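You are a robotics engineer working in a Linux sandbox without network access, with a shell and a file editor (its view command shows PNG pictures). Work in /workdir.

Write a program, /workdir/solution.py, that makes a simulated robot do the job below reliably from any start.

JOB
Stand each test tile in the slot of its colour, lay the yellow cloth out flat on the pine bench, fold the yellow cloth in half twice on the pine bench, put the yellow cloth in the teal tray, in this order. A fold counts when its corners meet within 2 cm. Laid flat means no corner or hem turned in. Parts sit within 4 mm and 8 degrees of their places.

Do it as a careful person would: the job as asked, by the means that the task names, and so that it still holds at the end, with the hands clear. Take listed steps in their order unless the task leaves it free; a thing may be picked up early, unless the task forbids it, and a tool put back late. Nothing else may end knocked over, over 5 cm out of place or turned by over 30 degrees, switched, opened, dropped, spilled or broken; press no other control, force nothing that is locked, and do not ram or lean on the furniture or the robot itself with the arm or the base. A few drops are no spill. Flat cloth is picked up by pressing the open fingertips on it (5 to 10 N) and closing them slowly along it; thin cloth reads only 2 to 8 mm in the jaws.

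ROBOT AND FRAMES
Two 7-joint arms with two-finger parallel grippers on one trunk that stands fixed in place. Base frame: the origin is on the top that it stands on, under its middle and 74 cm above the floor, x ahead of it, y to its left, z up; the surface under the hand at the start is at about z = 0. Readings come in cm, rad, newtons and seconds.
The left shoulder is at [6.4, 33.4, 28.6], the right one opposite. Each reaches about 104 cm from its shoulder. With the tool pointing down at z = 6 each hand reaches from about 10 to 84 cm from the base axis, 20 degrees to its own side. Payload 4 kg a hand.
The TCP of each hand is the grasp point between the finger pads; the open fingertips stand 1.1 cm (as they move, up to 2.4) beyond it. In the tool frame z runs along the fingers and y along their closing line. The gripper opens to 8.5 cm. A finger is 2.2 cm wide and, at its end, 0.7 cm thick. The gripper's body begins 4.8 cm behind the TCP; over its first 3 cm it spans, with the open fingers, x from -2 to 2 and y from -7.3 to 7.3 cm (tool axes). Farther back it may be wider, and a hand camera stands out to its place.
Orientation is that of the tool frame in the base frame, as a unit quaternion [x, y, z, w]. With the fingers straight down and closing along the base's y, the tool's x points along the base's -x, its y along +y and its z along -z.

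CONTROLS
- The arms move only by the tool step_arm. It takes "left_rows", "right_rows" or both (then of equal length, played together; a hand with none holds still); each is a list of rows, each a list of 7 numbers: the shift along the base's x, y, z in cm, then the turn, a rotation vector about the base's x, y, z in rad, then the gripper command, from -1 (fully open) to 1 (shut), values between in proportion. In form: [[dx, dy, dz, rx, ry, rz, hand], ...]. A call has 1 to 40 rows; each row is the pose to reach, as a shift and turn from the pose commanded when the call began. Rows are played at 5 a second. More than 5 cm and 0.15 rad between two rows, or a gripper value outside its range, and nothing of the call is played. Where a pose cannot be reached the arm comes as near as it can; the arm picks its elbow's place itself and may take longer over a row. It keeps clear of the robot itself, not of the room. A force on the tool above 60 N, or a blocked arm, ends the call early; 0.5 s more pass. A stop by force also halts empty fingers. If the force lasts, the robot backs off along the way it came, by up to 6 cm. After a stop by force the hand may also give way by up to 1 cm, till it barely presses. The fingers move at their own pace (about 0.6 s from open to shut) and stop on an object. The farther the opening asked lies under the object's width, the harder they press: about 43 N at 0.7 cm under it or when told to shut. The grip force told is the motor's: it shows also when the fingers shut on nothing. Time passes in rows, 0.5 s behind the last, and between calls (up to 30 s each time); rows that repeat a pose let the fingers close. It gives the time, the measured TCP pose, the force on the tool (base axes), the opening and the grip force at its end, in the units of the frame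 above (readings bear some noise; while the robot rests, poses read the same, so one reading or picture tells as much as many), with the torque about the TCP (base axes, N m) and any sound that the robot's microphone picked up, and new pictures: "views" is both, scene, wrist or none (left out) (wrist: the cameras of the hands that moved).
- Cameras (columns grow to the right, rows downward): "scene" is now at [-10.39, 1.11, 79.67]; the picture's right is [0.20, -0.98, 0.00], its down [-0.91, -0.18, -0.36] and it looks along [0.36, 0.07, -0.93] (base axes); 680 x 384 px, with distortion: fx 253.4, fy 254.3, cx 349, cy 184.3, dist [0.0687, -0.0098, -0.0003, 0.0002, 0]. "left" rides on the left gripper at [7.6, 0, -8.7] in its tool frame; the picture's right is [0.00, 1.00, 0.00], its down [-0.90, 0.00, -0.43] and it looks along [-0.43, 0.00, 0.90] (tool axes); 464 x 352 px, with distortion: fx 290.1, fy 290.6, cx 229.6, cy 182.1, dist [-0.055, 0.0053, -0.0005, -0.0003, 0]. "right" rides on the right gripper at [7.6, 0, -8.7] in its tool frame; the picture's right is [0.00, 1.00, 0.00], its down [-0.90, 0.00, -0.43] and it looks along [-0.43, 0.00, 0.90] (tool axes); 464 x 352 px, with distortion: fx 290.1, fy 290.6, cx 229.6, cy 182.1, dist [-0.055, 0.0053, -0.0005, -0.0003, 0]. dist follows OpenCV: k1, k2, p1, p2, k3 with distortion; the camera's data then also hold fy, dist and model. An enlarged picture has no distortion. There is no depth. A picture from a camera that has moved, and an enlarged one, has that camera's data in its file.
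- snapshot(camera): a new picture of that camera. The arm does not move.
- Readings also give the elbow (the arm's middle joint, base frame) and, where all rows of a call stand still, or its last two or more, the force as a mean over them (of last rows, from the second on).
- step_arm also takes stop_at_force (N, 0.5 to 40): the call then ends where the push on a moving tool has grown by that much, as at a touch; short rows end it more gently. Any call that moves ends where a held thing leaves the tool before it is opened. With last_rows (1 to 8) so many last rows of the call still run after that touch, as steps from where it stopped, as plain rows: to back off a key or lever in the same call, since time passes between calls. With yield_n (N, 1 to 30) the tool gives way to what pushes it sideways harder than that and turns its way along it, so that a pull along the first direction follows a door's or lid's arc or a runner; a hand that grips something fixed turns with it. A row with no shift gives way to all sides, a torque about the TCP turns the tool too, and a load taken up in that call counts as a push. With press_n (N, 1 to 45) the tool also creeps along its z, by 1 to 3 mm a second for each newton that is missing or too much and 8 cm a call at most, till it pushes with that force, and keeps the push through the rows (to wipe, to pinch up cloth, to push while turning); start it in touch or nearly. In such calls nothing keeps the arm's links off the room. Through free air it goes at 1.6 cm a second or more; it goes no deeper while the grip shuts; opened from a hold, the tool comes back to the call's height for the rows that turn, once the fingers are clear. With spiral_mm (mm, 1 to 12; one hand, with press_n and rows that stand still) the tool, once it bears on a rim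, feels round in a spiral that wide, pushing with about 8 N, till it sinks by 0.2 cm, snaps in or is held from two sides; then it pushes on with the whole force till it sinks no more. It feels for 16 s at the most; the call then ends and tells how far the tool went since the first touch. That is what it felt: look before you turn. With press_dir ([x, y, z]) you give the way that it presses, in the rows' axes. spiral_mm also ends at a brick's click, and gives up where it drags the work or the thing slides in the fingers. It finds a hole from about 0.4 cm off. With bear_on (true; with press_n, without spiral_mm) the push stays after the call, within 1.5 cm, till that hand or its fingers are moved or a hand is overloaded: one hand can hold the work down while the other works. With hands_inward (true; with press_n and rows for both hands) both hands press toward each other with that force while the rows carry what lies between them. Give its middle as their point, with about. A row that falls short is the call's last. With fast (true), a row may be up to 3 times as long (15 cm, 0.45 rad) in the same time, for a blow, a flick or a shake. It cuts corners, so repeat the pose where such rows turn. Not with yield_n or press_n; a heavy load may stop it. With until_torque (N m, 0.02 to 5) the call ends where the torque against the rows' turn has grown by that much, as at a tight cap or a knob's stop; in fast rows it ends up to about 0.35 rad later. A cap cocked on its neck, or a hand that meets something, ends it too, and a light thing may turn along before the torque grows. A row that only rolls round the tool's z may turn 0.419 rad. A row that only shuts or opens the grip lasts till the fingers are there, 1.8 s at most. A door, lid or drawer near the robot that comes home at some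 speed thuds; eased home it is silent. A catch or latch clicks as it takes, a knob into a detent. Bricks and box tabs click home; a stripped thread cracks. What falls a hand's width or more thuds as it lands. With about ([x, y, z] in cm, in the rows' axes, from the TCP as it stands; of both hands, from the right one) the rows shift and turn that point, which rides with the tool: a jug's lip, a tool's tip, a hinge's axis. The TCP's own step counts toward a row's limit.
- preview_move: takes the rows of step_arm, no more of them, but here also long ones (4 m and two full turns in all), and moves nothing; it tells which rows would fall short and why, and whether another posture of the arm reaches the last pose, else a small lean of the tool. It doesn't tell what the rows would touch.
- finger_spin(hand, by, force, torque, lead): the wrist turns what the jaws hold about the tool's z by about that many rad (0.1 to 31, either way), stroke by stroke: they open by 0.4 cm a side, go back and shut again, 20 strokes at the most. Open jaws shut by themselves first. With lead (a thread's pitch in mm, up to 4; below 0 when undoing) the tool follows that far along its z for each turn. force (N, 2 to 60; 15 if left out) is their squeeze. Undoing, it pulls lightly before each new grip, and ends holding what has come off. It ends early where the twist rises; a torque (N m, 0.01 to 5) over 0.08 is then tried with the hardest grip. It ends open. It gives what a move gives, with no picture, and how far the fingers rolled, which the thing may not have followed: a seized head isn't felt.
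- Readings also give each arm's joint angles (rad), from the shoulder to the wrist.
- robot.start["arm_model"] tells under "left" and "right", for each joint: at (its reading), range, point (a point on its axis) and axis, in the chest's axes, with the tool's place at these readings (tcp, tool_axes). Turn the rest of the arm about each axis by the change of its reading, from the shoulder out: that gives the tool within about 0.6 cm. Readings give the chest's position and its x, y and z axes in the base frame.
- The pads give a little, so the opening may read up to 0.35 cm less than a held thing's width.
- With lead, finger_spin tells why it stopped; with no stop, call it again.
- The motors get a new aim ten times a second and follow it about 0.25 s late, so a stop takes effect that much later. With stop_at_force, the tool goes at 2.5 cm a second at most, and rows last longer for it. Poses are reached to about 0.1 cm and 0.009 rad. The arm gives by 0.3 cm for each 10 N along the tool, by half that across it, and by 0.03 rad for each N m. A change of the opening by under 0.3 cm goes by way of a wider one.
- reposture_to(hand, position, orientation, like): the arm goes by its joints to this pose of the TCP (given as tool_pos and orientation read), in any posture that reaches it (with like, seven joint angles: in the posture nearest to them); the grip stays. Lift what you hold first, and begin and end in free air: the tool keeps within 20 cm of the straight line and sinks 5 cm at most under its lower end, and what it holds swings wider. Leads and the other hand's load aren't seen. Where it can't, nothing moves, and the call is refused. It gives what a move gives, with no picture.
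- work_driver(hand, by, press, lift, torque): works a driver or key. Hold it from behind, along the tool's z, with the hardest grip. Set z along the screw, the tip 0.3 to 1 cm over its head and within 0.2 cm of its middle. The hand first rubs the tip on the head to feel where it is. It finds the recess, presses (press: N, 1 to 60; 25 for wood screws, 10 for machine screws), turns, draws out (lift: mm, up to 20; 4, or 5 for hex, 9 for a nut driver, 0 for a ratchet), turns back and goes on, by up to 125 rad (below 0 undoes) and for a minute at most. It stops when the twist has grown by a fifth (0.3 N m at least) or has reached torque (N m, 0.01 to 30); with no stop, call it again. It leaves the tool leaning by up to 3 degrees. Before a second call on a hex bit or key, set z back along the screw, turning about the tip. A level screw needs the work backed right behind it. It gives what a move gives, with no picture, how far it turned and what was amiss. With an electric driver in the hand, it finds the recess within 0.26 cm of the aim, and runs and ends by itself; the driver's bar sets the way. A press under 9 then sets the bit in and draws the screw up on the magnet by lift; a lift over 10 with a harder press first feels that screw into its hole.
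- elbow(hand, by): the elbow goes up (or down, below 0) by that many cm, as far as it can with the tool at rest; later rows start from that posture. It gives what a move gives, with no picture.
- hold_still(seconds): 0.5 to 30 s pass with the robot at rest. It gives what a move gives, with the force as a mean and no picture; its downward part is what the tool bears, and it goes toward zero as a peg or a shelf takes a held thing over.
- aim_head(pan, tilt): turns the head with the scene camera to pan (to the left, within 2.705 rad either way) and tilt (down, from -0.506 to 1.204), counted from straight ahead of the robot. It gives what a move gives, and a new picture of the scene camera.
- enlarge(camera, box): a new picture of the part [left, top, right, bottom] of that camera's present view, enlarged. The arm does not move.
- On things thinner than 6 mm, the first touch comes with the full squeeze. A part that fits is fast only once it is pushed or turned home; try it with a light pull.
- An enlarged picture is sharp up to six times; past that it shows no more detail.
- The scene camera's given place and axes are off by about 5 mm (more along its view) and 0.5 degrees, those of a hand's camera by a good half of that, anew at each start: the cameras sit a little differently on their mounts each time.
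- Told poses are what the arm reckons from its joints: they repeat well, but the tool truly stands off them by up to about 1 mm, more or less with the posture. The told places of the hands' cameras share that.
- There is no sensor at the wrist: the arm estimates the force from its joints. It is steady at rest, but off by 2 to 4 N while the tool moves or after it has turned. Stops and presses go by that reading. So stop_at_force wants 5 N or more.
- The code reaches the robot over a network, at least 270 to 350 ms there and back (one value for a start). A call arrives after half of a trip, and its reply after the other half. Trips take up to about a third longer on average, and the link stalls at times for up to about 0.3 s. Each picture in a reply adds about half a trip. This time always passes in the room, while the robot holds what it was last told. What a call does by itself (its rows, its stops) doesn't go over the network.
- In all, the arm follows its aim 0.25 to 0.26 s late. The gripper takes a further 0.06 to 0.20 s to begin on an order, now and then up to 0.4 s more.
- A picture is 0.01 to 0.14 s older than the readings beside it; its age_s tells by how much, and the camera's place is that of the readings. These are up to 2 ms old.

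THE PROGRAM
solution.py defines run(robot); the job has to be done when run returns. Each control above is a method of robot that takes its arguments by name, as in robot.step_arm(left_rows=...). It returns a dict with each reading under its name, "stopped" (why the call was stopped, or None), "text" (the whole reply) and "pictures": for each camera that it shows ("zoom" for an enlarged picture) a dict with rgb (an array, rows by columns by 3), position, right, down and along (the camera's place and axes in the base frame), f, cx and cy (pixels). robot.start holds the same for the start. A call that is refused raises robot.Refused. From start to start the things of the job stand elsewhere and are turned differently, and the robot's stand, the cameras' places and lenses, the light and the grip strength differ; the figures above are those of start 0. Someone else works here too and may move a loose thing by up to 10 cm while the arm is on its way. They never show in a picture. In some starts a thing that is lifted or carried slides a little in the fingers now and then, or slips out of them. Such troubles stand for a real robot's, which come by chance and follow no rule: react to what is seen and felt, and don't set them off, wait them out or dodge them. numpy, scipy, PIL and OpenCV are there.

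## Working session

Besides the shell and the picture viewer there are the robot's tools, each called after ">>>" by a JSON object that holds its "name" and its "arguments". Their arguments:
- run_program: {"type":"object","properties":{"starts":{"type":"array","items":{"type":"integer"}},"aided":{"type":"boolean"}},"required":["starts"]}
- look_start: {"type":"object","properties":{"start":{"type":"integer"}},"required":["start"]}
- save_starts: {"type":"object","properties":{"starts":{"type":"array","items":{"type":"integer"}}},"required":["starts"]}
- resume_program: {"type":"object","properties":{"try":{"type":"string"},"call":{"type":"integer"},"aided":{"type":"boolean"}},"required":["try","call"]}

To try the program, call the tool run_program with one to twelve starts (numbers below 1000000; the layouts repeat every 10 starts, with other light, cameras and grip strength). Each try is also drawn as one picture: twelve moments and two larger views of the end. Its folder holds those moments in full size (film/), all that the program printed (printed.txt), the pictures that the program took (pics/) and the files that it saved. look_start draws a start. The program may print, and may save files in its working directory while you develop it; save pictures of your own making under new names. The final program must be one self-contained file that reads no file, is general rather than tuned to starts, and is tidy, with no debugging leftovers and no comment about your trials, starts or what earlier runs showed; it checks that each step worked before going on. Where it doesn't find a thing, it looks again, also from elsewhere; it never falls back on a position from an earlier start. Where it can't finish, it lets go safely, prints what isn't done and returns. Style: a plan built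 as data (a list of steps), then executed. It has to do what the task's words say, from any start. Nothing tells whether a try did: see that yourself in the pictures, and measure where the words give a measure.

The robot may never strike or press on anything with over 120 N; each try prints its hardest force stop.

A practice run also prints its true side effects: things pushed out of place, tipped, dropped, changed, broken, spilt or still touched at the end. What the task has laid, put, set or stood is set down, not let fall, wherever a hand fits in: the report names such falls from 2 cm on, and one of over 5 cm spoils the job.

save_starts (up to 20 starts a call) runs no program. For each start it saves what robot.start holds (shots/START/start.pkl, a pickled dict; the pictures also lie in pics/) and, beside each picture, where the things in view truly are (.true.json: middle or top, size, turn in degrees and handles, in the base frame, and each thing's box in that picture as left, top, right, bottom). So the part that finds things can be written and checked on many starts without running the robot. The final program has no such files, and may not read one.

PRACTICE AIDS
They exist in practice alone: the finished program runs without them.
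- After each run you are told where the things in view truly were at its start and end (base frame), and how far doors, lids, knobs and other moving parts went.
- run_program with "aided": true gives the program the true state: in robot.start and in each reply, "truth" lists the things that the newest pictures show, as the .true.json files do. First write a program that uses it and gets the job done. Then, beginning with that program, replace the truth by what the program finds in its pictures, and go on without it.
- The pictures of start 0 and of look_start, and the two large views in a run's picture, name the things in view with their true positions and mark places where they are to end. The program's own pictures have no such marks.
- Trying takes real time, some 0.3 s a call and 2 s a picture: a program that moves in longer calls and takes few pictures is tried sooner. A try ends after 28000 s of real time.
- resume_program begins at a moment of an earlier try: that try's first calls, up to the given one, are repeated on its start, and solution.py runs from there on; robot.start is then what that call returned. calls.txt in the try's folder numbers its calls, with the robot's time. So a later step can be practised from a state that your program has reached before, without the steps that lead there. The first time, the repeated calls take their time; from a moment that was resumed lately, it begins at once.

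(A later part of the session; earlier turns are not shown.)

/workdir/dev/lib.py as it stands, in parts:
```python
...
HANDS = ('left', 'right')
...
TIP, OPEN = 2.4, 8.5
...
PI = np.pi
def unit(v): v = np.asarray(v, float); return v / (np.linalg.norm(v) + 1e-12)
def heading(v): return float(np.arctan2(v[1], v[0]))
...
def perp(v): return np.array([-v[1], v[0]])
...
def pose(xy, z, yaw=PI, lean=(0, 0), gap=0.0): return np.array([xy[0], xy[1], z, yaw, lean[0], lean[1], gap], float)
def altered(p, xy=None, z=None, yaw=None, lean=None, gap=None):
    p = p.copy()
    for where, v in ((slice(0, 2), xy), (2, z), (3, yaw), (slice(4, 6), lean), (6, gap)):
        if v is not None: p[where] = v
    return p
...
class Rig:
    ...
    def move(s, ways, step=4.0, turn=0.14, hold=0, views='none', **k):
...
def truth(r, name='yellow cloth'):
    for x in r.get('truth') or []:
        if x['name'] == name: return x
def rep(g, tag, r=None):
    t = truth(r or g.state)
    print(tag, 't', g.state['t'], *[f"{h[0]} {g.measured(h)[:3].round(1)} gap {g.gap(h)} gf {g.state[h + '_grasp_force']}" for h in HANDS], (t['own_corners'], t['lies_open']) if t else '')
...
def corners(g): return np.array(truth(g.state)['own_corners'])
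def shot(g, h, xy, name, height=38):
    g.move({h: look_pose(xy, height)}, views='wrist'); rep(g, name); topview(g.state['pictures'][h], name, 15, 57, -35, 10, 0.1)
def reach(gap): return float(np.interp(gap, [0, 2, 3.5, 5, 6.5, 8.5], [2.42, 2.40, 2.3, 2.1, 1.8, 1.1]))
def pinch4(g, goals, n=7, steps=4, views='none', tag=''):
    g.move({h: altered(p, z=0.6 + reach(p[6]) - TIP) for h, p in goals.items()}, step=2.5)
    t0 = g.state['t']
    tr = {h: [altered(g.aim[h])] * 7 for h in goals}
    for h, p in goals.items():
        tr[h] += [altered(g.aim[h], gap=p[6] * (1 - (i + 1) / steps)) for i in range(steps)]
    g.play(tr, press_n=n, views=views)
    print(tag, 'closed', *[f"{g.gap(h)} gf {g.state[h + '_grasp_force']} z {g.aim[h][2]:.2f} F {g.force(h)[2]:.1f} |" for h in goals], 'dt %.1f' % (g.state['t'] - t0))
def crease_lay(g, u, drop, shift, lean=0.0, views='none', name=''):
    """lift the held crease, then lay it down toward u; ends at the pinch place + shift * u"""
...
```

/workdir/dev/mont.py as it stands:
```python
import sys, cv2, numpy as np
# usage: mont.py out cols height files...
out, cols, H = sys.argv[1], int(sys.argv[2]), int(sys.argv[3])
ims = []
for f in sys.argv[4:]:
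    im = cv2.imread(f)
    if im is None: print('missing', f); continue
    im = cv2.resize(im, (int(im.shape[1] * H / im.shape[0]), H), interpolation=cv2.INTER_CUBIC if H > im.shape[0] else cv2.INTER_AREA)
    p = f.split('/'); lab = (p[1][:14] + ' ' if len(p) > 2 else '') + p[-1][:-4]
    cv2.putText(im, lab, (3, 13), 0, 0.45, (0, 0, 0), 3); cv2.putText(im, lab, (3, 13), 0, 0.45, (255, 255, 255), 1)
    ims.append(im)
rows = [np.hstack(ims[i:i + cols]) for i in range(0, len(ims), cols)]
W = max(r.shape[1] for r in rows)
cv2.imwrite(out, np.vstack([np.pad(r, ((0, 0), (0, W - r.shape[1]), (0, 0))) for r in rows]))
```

View /workdir/tmp/a.png

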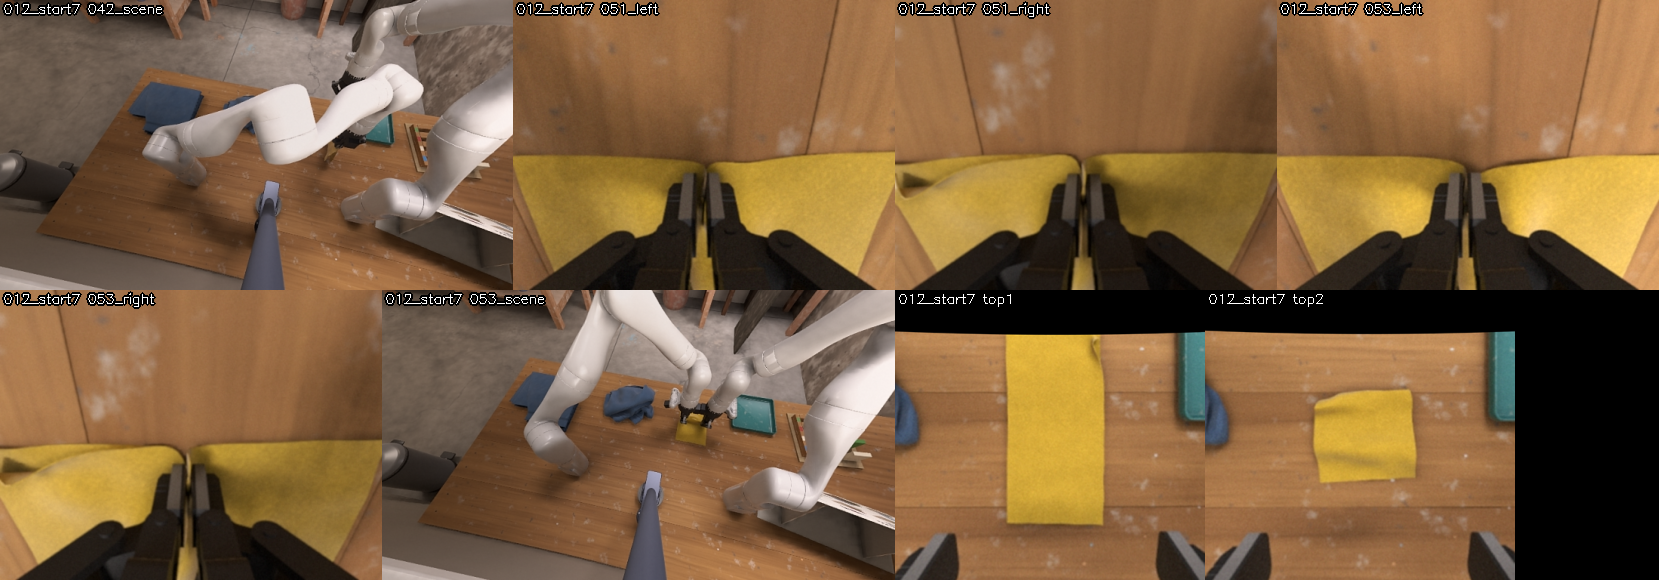

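```bash
cd /workdir && ls && cat dev/lib.py && cat dev/e9.py
```

```text
dev
pics
runs
shots
solution.py
start0
tmp
import pickle
import numpy as np, cv2
from scipy.spatial.transform import Rotation as Rot

HANDS = ('left', 'right')
OTHER = {'left': 'right', 'right': 'left'}
SHOULDER = {'left': np.array([6.0, 33.0]), 'right': np.array([6.0, -33.0])}
TIP, OPEN = 2.4, 8.5
DOWN = Rot.from_quat([0, 1, 0, 0])
PI = np.pi

def unit(v): v = np.asarray(v, float); return v / (np.linalg.norm(v) + 1e-12)
def heading(v): return float(np.arctan2(v[1], v[0]))
def toward(a): return np.array([np.cos(a), np.sin(a)])
def perp(v): return np.array([-v[1], v[0]])
def wrap(a, period=2 * PI): return (a + period / 2) % period - period / 2
def dist(a, b): return float(np.linalg.norm(np.asarray(a, float) - b))
def pose(xy, z, yaw=PI, lean=(0, 0), gap=0.0): return np.array([xy[0], xy[1], z, yaw, lean[0], lean[1], gap], float)
def altered(p, xy=None, z=None, yaw=None, lean=None, gap=None):
    p = p.copy()
    for where, v in ((slice(0, 2), xy), (2, z), (3, yaw), (slice(4, 6), lean), (6, gap)):
        if v is not None: p[where] = v
    return p
def rotation(p): return Rot.from_rotvec([-p[5], p[4], 0]) * Rot.from_rotvec([0, 0, p[3]]) * DOWN
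def tcp(p): return p[:3] - rotation(p).apply([0, 0, TIP])
def easy_yaw(h, xy): return heading(np.asarray(xy)[:2] - SHOULDER[h]) + PI

class Rig:
    def __init__(s, robot):
        s.robot, s.state = robot, dict(robot.start)
        s.aim = {}
        for h in HANDS:
            yaw = easy_yaw(h, s.state[h + '_tool_pos']) + s.state[h + '_joint angles'][6] * (1 if h == 'right' else -1)
            s.aim[h] = pose((0, 0), 0, yaw, gap=s.gap(h) if s.gap(h) > 0.9 else 0)
            s.aim[h] = s.measured(h)
    def gap(s, h): return s.state[h + '_finger_gap']
    def force(s, h): return np.array(s.state[h + '_wrist_force'])
    def measured(s, h):
        R = Rot.from_quat(s.state[h + '_orientation']); up = -R.apply([0, 0, 1])
        lean = unit(up[:2]) * np.arccos(np.clip(up[2], -1, 1))
        yaw = (Rot.from_rotvec([lean[1], -lean[0], 0]) * R * DOWN.inv()).as_rotvec()[2]
        at = np.array(s.state[h + '_tool_pos']) - TIP * up
        return pose(at, at[2], s.aim[h][3] + wrap(yaw - s.aim[h][3]), lean, s.aim[h][6])
    def call(s, name, **k):
        r = getattr(s.robot, name)(**k); s.state.update(r)
        if r.get('stopped'): print('STOP', r['t'], r['stopped'])
        return r
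    def rows(s, h, poses):
        R0, p0 = rotation(s.aim[h]).inv(), tcp(s.aim[h])
        return [[*map(float, tcp(p) - p0), *map(float, (rotation(p) * R0).as_rotvec()), float(np.clip(1 - 2 * p[6] / OPEN, -1, 1))] for p in poses]
    def play(s, tracks, **k):
        r = s.call('step_arm', **{h + '_rows': s.rows(h, t) for h, t in tracks.items()}, **k)
        for h, t in tracks.items():
            s.aim[h] = t[-1].copy()
            if r['stopped'] or 'press_n' in k or dist(s.measured(h)[:3], t[-1][:3]) > 1.0:
                if not r['stopped'] and 'press_n' not in k: print('OFF', h, t[-1].round(2), s.measured(h).round(2))
                s.aim[h] = s.measured(h)
        return r
    def tracks(s, ways, step=4.0, turn=0.14):
        ways = {h: [s.aim[h]] + list(np.atleast_2d(w)) for h, w in ways.items()}
        tr = {h: [] for h in ways}
        for i in range(max(map(len, ways.values())) - 1):
            legs = {h: (w[min(i, len(w) - 1)], w[min(i + 1, len(w) - 1)]) for h, w in ways.items()}
            n = 1
            for a, b in legs.values():
                n = max(n, dist(a[:3], b[:3]) / step, (abs(b[3] - a[3]) + dist(a[4:6], b[4:6])) / turn)
            n = int(np.ceil(n))
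            for h, (a, b) in legs.items(): tr[h] += [a + (b - a) * (j + 1) / n for j in range(n)]
        return tr
    def move(s, ways, step=4.0, turn=0.14, hold=0, views='none', **k):
        tr = {h: t + t[-1:] * hold for h, t in s.tracks(ways, step, turn).items()}
        while True:
            n = min(40, len(next(iter(tr.values()))))
            while any(abs(p[3] - s.aim[h][3]) + dist(p[4:6], s.aim[h][4:6]) > 2.9 for h, t in tr.items() for p in t[:n]): n -= 1
            last = n == len(next(iter(tr.values())))
            r = s.play({h: t[:n] for h, t in tr.items()}, views=views if last else 'none', **k)
            if last or r['stopped'] or any(dist(s.aim[h][:3], t[n - 1][:3]) > 1 for h, t in tr.items()): return r
            tr = {h: t[n:] for h, t in tr.items()}

def project(p, X):
    d = np.asarray(X, float) - p['position']
    z = d @ np.array(p['along']); x = d @ np.array(p['right']) / z; y = d @ np.array(p['down']) / z
    k1, k2, p1, p2, k3 = p.get('dist', [0] * 5); r2 = x * x + y * y; k = 1 + r2 * (k1 + r2 * (k2 + r2 * k3))
    x, y = x * k + 2 * p1 * x * y + p2 * (r2 + 2 * x * x), y * k + p1 * (r2 + 2 * y * y) + 2 * p2 * x * y
    return np.stack([p['cx'] + p['f'] * x, p['cy'] + p.get('fy', p['f']) * y], -1)

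def look_pose(xy, height, yaw=PI, tilt=0.25, gap=OPEN):
    """camera at this height, the spot at picture row ~120"""
    p = pose((0, 0), 0, yaw, toward(yaw) * tilt, gap); R = rotation(p)
    cam = R.apply([7.6, 0, -8.7 - TIP]); ray = R.apply([-0.24, 0, 0.97])
    p[:3] = np.array([xy[0], xy[1], 0]) + ray / ray[2] * height - cam
    return p

def truth(r, name='yellow cloth'):
    for x in r.get('truth') or []:
        if x['name'] == name: return x
def rep(g, tag, r=None):
    t = truth(r or g.state)
    print(tag, 't', g.state['t'], *[f"{h[0]} {g.measured(h)[:3].round(1)} gap {g.gap(h)} gf {g.state[h + '_grasp_force']}" for h in HANDS], (t['own_corners'], t['lies_open']) if t else '')
def topview(p, name, x0=0, x1=46, y0=-40, y1=24, res=0.125, z=0.1):
    X, Y = np.meshgrid(np.arange(x1, x0, -res), np.arange(y1, y0, -res), indexing='ij')
    uv = project(p, np.dstack([X, Y, np.full_like(X, z)])).astype(np.float32)
    cv2.imwrite(name + '.png', cv2.remap(p['rgb'], uv[..., 0], uv[..., 1], cv2.INTER_CUBIC)[..., ::-1])
def pinch(g, goals, n=7, steps=6, views='none'):
    """goals: hand -> pose with the opening; the hands stand above"""
    low = {h: altered(p, z=0.7 + 1.1 * np.sin(np.linalg.norm(p[4:6]))) for h, p in goals.items()}
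    g.move(low, step=2.5, views=views)
    g.play({h: [g.aim[h]] * 5 for h in goals}, press_n=n)
    tr = {}
    for h, p in goals.items():
        side = toward(p[3] + PI / 2) * 0.02
        tr[h] = [altered(g.aim[h], xy=g.aim[h][:2] + side * (i + 1), gap=p[6] * (1 - (i + 1) / steps)) for i in range(steps)]
        tr[h] += tr[h][-1:] * 2
    r = g.play(tr, press_n=n, views=views); rep(g, 'pinched')

def pinch2(g, goals, n=7, steps=6, views='none', rise=0.1):
    low = {h: altered(p, z=0.6 + 1.1 * np.sin(np.linalg.norm(p[4:6]))) for h, p in goals.items()}
    g.move(low, step=2.5, views=views)
    g.play({h: [g.aim[h]] * 5 for h in goals}, press_n=n)
    print('  touch', [(g.aim[h][2].round(2), g.force(h)) for h in goals])
    tr = {}
    for h, p in goals.items():
        tr[h] = [altered(g.aim[h], z=g.aim[h][2] + rise * (i + 1) / steps, gap=p[6] * (1 - (i + 1) / steps)) for i in range(steps)]
        tr[h] += tr[h][-1:] * 2
    r = g.play(tr, views=views); rep(g, 'pinched'); print('  ', [g.force(h) for h in goals])
def edge_pinch(corner, along, inward, yaw0, side=1.5, depth=1.2, gap=3.2):
    """closing across the edge; along: unit along the edge from the corner; inward: unit into the cloth"""
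    yaw = yaw0 + wrap(heading(along) - yaw0, PI)
    return pose(np.array(corner[:2]) + side * along + depth * inward, 6, yaw, gap=gap)
def pinch3(g, goals, n=7, steps=4, views='none', rise=0.1, tag=''):
    low = {h: altered(p, z=0.7 + 1.1 * np.sin(np.linalg.norm(p[4:6]))) for h, p in goals.items()}
    g.move(low, step=2.5, views=views, hold=2)
    bias = {h: g.force(h)[2] for h in goals}; t0 = g.state['t']
    for it in range(4):
        tr = {}
        for h in goals:
            f = g.force(h)[2] - bias[h]
            dz = 0.75 if it == 0 else (n - f) * 0.03 + (0.15 if f < 1.5 else 0)
            tr[h] = [altered(g.aim[h], z=g.aim[h][2] - dz)] * 3
        g.play(tr)
        if all(abs(g.force(h)[2] - bias[h] - n) < 1.5 for h in goals): break
    info = [(it, round(g.aim[h][2], 2), round(g.measured(h)[2], 2), round(bias[h], 1), round(g.force(h)[2] - bias[h], 1)) for h in goals]; t1 = g.state['t']
    tr = {}
    for h, p in goals.items():
        tr[h] = [altered(g.aim[h], z=g.aim[h][2] + rise * (i + 1) / steps, gap=p[6] * (1 - (i + 1) / steps)) for i in range(steps)]
        tr[h] += tr[h][-1:] * 2
    r = g.play(tr, views=views)
    print(tag, 'touch', *[' '.join(map(str, i)) + ' |' for i in info], 'closed', *[f"{g.gap(h)} gf {g.state[h + '_grasp_force']} F {g.force(h)[2] - bias[h]:.1f} |" for h in goals], 'dt %.1f %.1f' % (t1 - t0, g.state['t'] - t1))
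def corners(g): return np.array(truth(g.state)['own_corners'])
def shot(g, h, xy, name, height=38):
    g.move({h: look_pose(xy, height)}, views='wrist'); rep(g, name); topview(g.state['pictures'][h], name, 15, 57, -35, 10, 0.1)
def reach(gap): return float(np.interp(gap, [0, 2, 3.5, 5, 6.5, 8.5], [2.42, 2.40, 2.3, 2.1, 1.8, 1.1]))
def pinch4(g, goals, n=7, steps=4, views='none', tag=''):
    g.move({h: altered(p, z=0.6 + reach(p[6]) - TIP) for h, p in goals.items()}, step=2.5)
    t0 = g.state['t']
    tr = {h: [altered(g.aim[h])] * 7 for h in goals}
    for h, p in goals.items():
        tr[h] += [altered(g.aim[h], gap=p[6] * (1 - (i + 1) / steps)) for i in range(steps)]
    g.play(tr, press_n=n, views=views)
    print(tag, 'closed', *[f"{g.gap(h)} gf {g.state[h + '_grasp_force']} z {g.aim[h][2]:.2f} F {g.force(h)[2]:.1f} |" for h in goals], 'dt %.1f' % (g.state['t'] - t0))
def crease_lay(g, u, drop, shift, lean=0.0, views='none', name=''):
    """lift the held crease, then lay it down toward u; ends at the pinch place + shift * u"""
    P = {h: g.aim[h].copy() for h in HANDS}
    def at(s, z, l=0): return {h: altered(P[h], xy=P[h][:2] + u * s, z=z, lean=u * l) for h in P}
    def run(way, **k): return g.move({h: [p[h] for p in way] for h in P}, **k)
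    s0 = shift - drop - 2
    run([at(0, 0.6), at(0, drop * 0.6), at(s0 * 0.5, drop + 3), at(s0, drop + 2)], step=2.5, hold=2, views=views); rep(g, 'hang')
    run([at(s0 + 1.5, drop), at(s0 + drop * 0.45, drop * 0.62), at(s0 + drop * 0.85, drop * 0.25, lean * 0.6), at(shift, 0.8, lean)], step=1.5); rep(g, 'laid')
    run([{h: altered(p, gap=4.5) for h, p in at(shift + 1.0, 1.2, lean).items()}, {h: altered(p, gap=4.5) for h, p in at(shift + 3, 6, lean).items()}], step=1.0); rep(g, 'let go')
def run(robot):
    g = Rig(robot); gap = 4.5
    c = corners(g)[:, :2]; a, b = (c[0] + c[3]) / 2, (c[1] + c[2]) / 2; e = unit(b - a)
    P = {'left': edge_pinch(a, e, e * 0, PI, 1.8, 0, gap), 'right': edge_pinch(b, -e, e * 0, PI, 1.8, 0, gap)}
    g.move({h: altered(P[h], z=8) for h in HANDS})
    pinch4(g, P, 7, 4)
    crease_lay(g, perp(e), 13.8 - gap / 2, 3, views='scene')
    g.move({'right': pose((45, -40), 20, PI / 2, gap=gap)}); shot(g, 'left', (36, -14), 'top1')
    c = corners(g)[:, :2]; m = c.mean(0); v = perp(e); gap = 7
    P = {'left': pose(m + v * 10.8, 8, 1.5 * PI + heading(e), gap=gap), 'right': pose(m + v * 2.0, 8, 0.5 * PI + heading(e), gap=gap)}
    g.move(P); pinch4(g, P, 9, 6, views='wrist')
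    crease_lay(g, e, 13.8 - gap / 2, 3, views='both')
    g.move({'right': pose((45, -40), 20, PI / 2, gap=gap)}); shot(g, 'left', (36, -14), 'top2')
```

```bash
cd /workdir && ls runs/012_start7 runs/012_start7/pics && cat runs/012_start7/calls.txt && cat runs/012_start7/printed.txt && cat dev/e6.py | head -70 && cat start0/pics/000_scene.true.json 2>/dev/null | head -60; ls shots/7 shots/7/pics
```

```text
runs/012_start7:
calls.txt
film
film.png
pics
printed.txt
solution.py
top1.png
top2.png

runs/012_start7/pics:
036_left.json
036_left.png
036_right.json
036_right.png
042_scene.json
042_scene.png
047_left.json
047_left.png
051_left.json
051_left.png
051_right.json
051_right.png
053_left.json
053_left.png
053_right.json
053_right.png
053_scene.json
053_scene.png
058_left.json
058_left.png
1 5.4 s step_arm
2 10.8 s step_arm
3 12.0 s step_arm
4 13.4 s step_arm
5 15.3 s step_arm
6 27.6 s step_arm
7 31.6 s step_arm
8 37.4 s step_arm
9 41.6 s step_arm
10 44.4 s step_arm
11 47.8 s step_arm
12 50.1 s step_arm
13 54.5 s step_arm
14 57.1 s step_arm
15 58.8 s step_arm
16 60.2 s step_arm
17 63.4 s step_arm
18 65.4 s step_arm
19 68.7 s step_arm
20 74.7 s step_arm
21 77.4 s step_arm
22 81.0 s step_arm
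23 84.6 s step_arm
24 86.4 s step_arm
25 95.0 s step_arm
26 98.5 s step_arm
27 102.2 s step_arm
28 104.8 s step_arm
29 108.1 s step_arm
30 110.1 s step_arm
31 116.7 s step_arm
32 122.5 s step_arm
33 132.4 s step_arm
34 133.6 s step_arm
35 138.9 s step_arm
36 141.3 s step_arm
37 143.5 s step_arm
38 147.2 s step_arm
 closed 0.24 gf 6.5 z 0.14 F 7.0 | 0.28 gf 3.7 z 0.14 F 6.0 | dt 8.6
hang t 98.5 l [ 25.3 -21.8  13.3] gap 0.24 gf 6.3 r [ 47.9 -21.8  13.1] gap 0.24 gf 2.9 ([[22.6, -22.9, 1.3], [49.1, -23.1, 1.6], [50.4, -21.3, 1.0], [23.4, -20.6, 1.2]], 0.11)
laid t 102.2 l [25.3 -8.3  0.7] gap 0.24 gf 6.2 r [47.9 -8.2  0.3] gap 0.24 gf 2.6 ([[22.7, -20.3, 0.2], [49.3, -19.6, 1.1], [50.5, -19.9, 0.4], [23.1, -19.8, 0.1]], 0.47)
let go t 104.8 l [25.3 -5.3  5.8] gap 4.52 gf 0.0 r [47.9 -5.2  5.6] gap 4.48 gf 0.1 ([[22.8, -20.3, 0.2], [49.3, -19.6, 1.0], [50.5, -19.9, 0.3], [23.2, -19.8, 0.1]], 0.51)
top1 t 110.1 l [ 31.  -13.9  25.2] gap 8.53 gf 0.0 r [ 44.8 -40.   19.6] gap 4.48 gf 0.0 ([[22.8, -20.3, 0.2], [49.3, -19.6, 1.0], [50.5, -19.9, 0.3], [23.2, -19.8, 0.1]], 0.51)
OFF right [ 36.45 -17.9    8.     1.57   0.     0.     7.  ] [ 3.687e+01 -1.945e+01  8.320e+00  1.570e+00 -0.000e+00 -1.000e-02
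  7.000e+00]
 closed 0.48 gf 4.5 z 0.15 F 7.5 | 0.36 gf 8.4 z 0.23 F 9.6 | dt 9.9
STOP 133.6 stopped in row 1 (left hand): the arm was blocked (hand on the other arm); the commanded pose is now the measured one
hang t 133.6 l [36.5 -8.4  0.2] gap 0.24 gf 25.0 r [ 36.7 -18.2   0.2] gap 0.36 gf 7.9 ([[26.1, -20.4, 0.2], [46.6, -19.8, 0.8], [47.9, -20.2, 0.4], [26.4, -20.2, 0.1]], 0.41)
laid t 138.9 l [39.3 -8.2  0.8] gap 0.24 gf 24.1 r [ 39.5 -18.5   0.9] gap 0.36 gf 9.4 ([[30.4, -20.7, 0.4], [34.1, -18.6, 1.4], [34.5, -20.7, 0.1], [30.6, -20.4, 0.4]], 0.2)
let go t 141.3 l [42.4 -8.   5.9] gap 4.48 gf 0.0 r [ 42.6 -18.6   6. ] gap 4.56 gf 0.1 ([[29.7, -20.7, 0.2], [33.9, -18.5, 1.3], [34.6, -20.6, 0.1], [29.9, -20.4, 0.2]], 0.23)
top2 t 147.2 l [ 31.  -14.   25.3] gap 8.48 gf 0.0 r [ 44.9 -40.1  20. ] gap 7.08 gf 0.1 ([[29.7, -20.7, 0.2], [33.9, -18.5, 1.3], [34.6, -20.6, 0.1], [29.9, -20.4, 0.2]], 0.23)
def run(robot):
    g = Rig(robot)
    c = np.array(truth(g.state)['own_corners'])[:, :2]
    e = unit(c[2] - c[1]); n = -perp(e)
    a = edge_pinch(c[2], -e, n, PI * 0.8, 1.6, 2.2, 3.2); b = edge_pinch(c[1], e, n, PI * 0.8, side=2.2)
    g.move({'left': [altered(a, z=15), a], 'right': [altered(b, z=15), b]})
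    pinch3(g, {'left': a, 'right': b}, views='wrist')
    if min(g.gap('left'), g.gap('right')) < 0.1: return
    w = dist(a[:2], b[:2])
    def both(x, z, lean=0): return {'left': pose((x, -11 + w / 2), z, PI / 2, (lean, 0)), 'right': pose((x, -11 - w / 2), z, PI / 2, (lean, 0))}
    g.move({h: altered(g.aim[h], z=12) for h in HANDS}); rep(g, 'lift')
    g.move(both(30, 30, 0.3), views='scene', hold=3); rep(g, 'hang')
    way = [both(22, 27, 0.5), both(24, 22, 0.5), both(32, 14, 0.4), both(42, 6, 0.2), both(48, 1.0, 0)]
    g.move({h: [p[h] for p in way] for h in HANDS}, step=2, views='both'); rep(g, 'laid')
    g.move({h: [altered(g.aim[h], gap=2.5), altered(g.aim[h], gap=2.5, z=10)] for h in HANDS})
    g.move({'left': look_pose((35, -11), 42), 'right': pose((40, -45), 20, PI, gap=3)}, views='wrist'); rep(g, 'free')
    topview(g.state['pictures']['left'], 'top1', 10, 60)
shots/7:
pics
start.pkl

shots/7/pics:
000_left.json
000_left.png
000_left.true.json
000_right.json
000_right.png
000_right.true.json
000_scene.json
000_scene.png
000_scene.true.json
```

View /workdir/runs/012_start7/film.png

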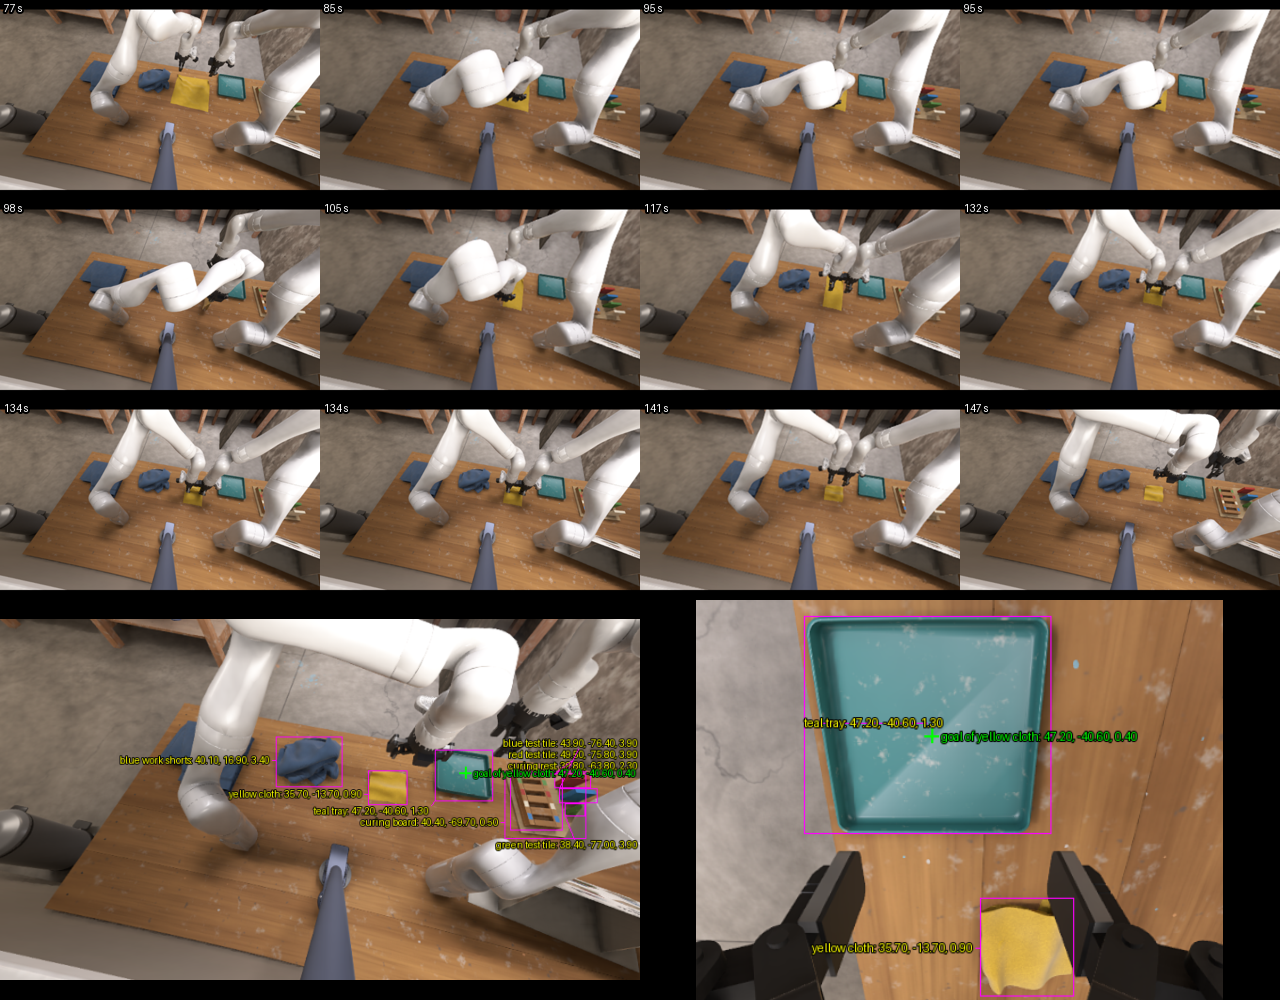

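```bash
cd /workdir && cat > dev/e10.py <<'EOF'
def run(robot):
    g = Rig(robot)
    c = corners(g)[:, :2]; e = unit(c[1] + c[2] - c[0] - c[3]); m = c.mean(0); v = perp(e); gap = 7
    P = {'left': pose(m + v * 11.3, 8, 1.5 * PI + heading(e), v * 0.17, gap=gap), 'right': pose(m + v * 1.8, 8, 0.5 * PI + heading(e), -v * 0.17, gap=gap)}
    g.move(P); pinch4(g, P, 9, 6, views='wrist')
    crease_lay(g, e, 13.8 - gap / 2, 6, views='both')
    g.move({'right': pose((45, -40), 20, PI / 2, gap=gap)}); shot(g, 'left', (36, -14), 'top2')
    print(truth(g.state))
EOF
python3 - <<'EOF'
import re
s=open('/workdir/dev/lib.py').read()
s=s.replace("z=z, lean=u * l) for h in P}","z=z, lean=P[h][4:6] + u * l) for h in P}")
s=s.replace("z=0.6 + reach(p[6]) - TIP)","z=0.8 + reach(p[6]) - TIP + 1.1 * np.linalg.norm(p[4:6]))")
open('/workdir/dev/lib.py','w').write(s)
EOF
cat dev/lib.py dev/e10.py > solution.py
```

```text
(no output)
```

>>> {"name": "resume_program", "arguments": {"try": "012_start7", "call": 30, "aided": true}}

```text
start 7: the program ran to its end; ended at 138 s after 8 calls; force stops 0; side effects: none; picture: runs/013_start7/film.png
truly, at the start (base frame, cm): curing rest middle [39.8, -63.8, 2.3], turned 96.0 degrees; green test tile middle [38.4, -77.0, 3.9], turned 96.0 degrees; red test tile middle [49.5, -75.8, 3.9], turned 96.0 degrees; cream test tile middle [32.8, -77.6, 3.9], turned 96.0 degrees; blue test tile middle [43.9, -76.4, 3.9], turned 96.0 degrees; yellow cloth middle [23.9, -14.1, 1.7], its own corners [[25.1, -12.3, 1.4], [36.3, -14.5, 0.9], [19.9, -20.1, 0.1], [12.4, -9.5, 0.1]], 28% lying open; pine bench top [17.0, -24.2, 0.0], turned -90.0 degrees; linen tray top [46.8, -17.4, 0.4], turned 92.0 degrees; curing leaflet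 middle [7.5, -63.2, 13.3], turned 80.0 degrees; teal tray middle [46.8, -17.4, 1.3], turned 92.0 degrees; blue work shorts middle [40.1, 16.9, 3.4], its own corners (two of the hem, then the upper outer ends) [[44.7, 15.9, 0.1], [43.8, 28.8, 0.1], [33.4, 28.7, 0.6], [30.8, 13.9, 0.2]], the middle of its top edge [38.1, 24.5, 0.1], 18% lying open; curing board middle [40.4, -69.7, 0.5], turned 96.0 degrees
truly, at the end (base frame, cm): curing rest middle [39.8, -63.8, 2.3], turned 96.0 degrees; red test tile middle [49.5, -75.8, 3.9], turned 96.0 degrees; yellow cloth middle [38.0, -12.9, 1.0], its own corners [[31.4, -19.1, 0.1], [35.9, -19.4, 0.1], [33.2, -17.1, 0.1], [32.9, -14.3, 0.1]], 24% lying open; pine bench top [17.0, -24.2, 0.0], turned -90.0 degrees; linen tray top [47.2, -40.6, 0.4], turned 90.0 degrees; teal tray middle [47.2, -40.6, 1.3], turned 90.0 degrees; curing board middle [40.4, -69.7, 0.5], turned 96.0 degrees; blue work shorts middle [40.1, 16.9, 3.4], its own corners (two of the hem, then the upper outer ends) [[44.7, 15.9, 0.1], [43.8, 28.8, 0.1], [33.4, 28.7, 0.6], [30.8, 13.9, 0.2]], the middle of its top edge [38.1, 24.5, 0.1], 18% lying open
 closed 0.32 gf 25.0 z 0.32 F 9.7 | 0.52 gf 17.6 z 0.44 F 9.3 | dt 5.4
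hang t 125.0 l [30.1 -8.7 11.9] gap 0.28 gf 25.1 r [ 30.2 -18.1  11.9] gap 0.24 gf 11.8 ([[28.4, -20.4, 1.6], [31.9, -19.0, 2.5], [34.1, -16.6, 0.1], [30.9, -16.6, 0.1]], 0.11)
laid t 128.9 l [42.4 -8.6  0.5] gap 0.32 gf 25.0 r [ 42.5 -18.    0.5] gap 0.28 gf 11.3 ([[32.6, -19.6, 0.3], [35.9, -19.4, 0.1], [33.8, -17.0, 0.1], [33.1, -14.8, 0.1]], 0.21)
let go t 131.2 l [45.4 -8.5  5.7] gap 4.52 gf 0.1 r [ 45.4 -17.9   5.6] gap 4.48 gf 0.0 ([[31.4, -19.1, 0.1], [35.9, -19.4, 0.1], [33.2, -17.1, 0.1], [32.9, -14.3, 0.1]], 0.24)
top2 t 137.2 l [ 30.9 -13.8  25.1] gap 8.53 gf 0.0 r [ 44.9 -40.1  19.6] gap 7.0 gf 0.0 ([[31.4, -19.1, 0.1], [35.9, -19.4, 0.1], [33.2, -17.1, 0.1], [32.9, -14.3, 0.1]], 0.24)
{'name': 'yellow cloth', 'centre': [38.0, -12.9, 1.0], 'corners': [[45.1, -7.5, 1.8], [32.8, -6.1, 3.4], [31.4, -19.1, 0.1], [43.1, -19.9, 2.0]], 'top_z': 3.4, 'own_corners': [[31.4, -19.1, 0.1], [35.9, -19.4, 0.1], [33.2, -17.1, 0.1], [32.9, -14.3, 0.1]], 'lies_open': 0.24}
```

```bash
cd /workdir && ls runs/013_start7/pics && python3 dev/mont.py tmp/m.png 3 352 runs/012_start7/top1.png $(ls runs/013_start7/pics/*left.png runs/013_start7/pics/*right.png | sort) runs/013_start7/top2.png
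```

```text
049_left.json
049_left.png
053_left.json
053_left.png
053_right.json
053_right.png
055_left.json
055_left.png
055_right.json
055_right.png
055_scene.json
055_scene.png
060_left.json
060_left.png
```

View /workdir/tmp/m.png

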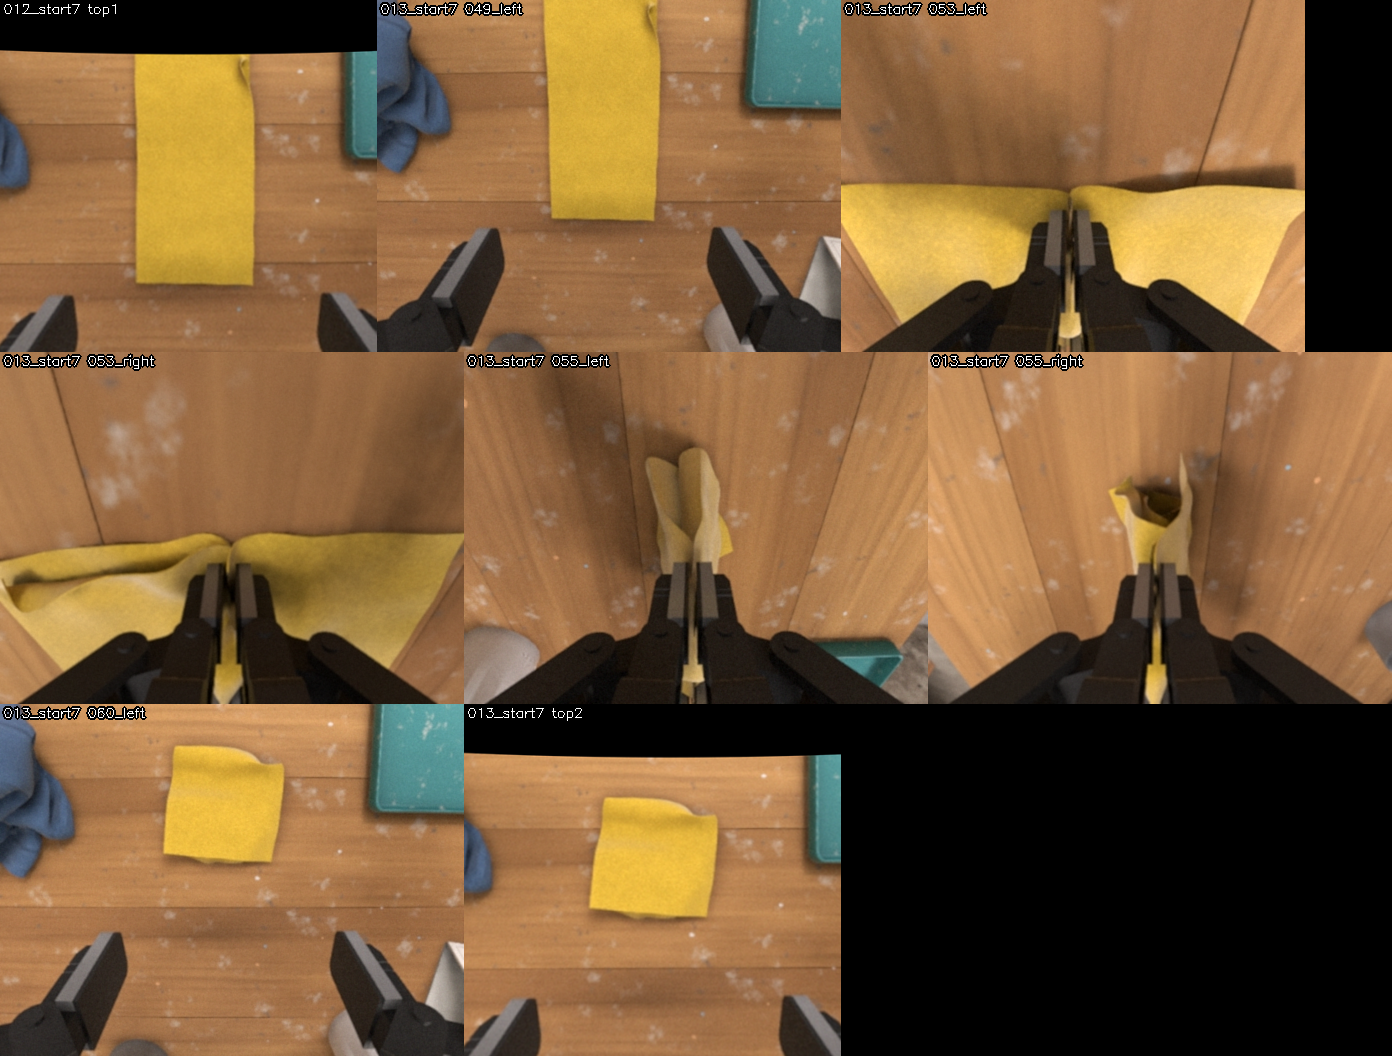

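```bash
cd /workdir && cat > dev/e11.py <<'EOF'
def run(robot):
    g = Rig(robot)
    c = corners(g)[:, :2]; e = unit(c[1] + c[2] - c[0] - c[3]); m = c.mean(0); v = perp(e)
    P = {'left': pose(m + v * 12.0, 8, 1.5 * PI + heading(e), v * 0.35, gap=GAP), 'right': pose(m + v * IN, 8, 0.5 * PI + heading(e), gap=GAP)}
    g.move(P); pinch4(g, P, N, STEPS, views='wrist'); rep(g, 'pinched')
    g.move({h: altered(g.aim[h], z=2) for h in HANDS}, step=0.7, hold=1, views='wrist'); rep(g, 'up2')
    g.move({h: altered(g.aim[h], z=7) for h in HANDS}, step=1.5, hold=1, views='wrist'); rep(g, 'up7')
    g.move({h: altered(g.aim[h], z=14) for h in HANDS}, step=1.5, hold=3, views='wrist'); rep(g, 'up14')
EOF
(cat dev/lib.py; echo "GAP, IN, N, STEPS = 7, 2.6, 9, 8"; cat dev/e11.py) > solution.py
```

```text
(no output)
```

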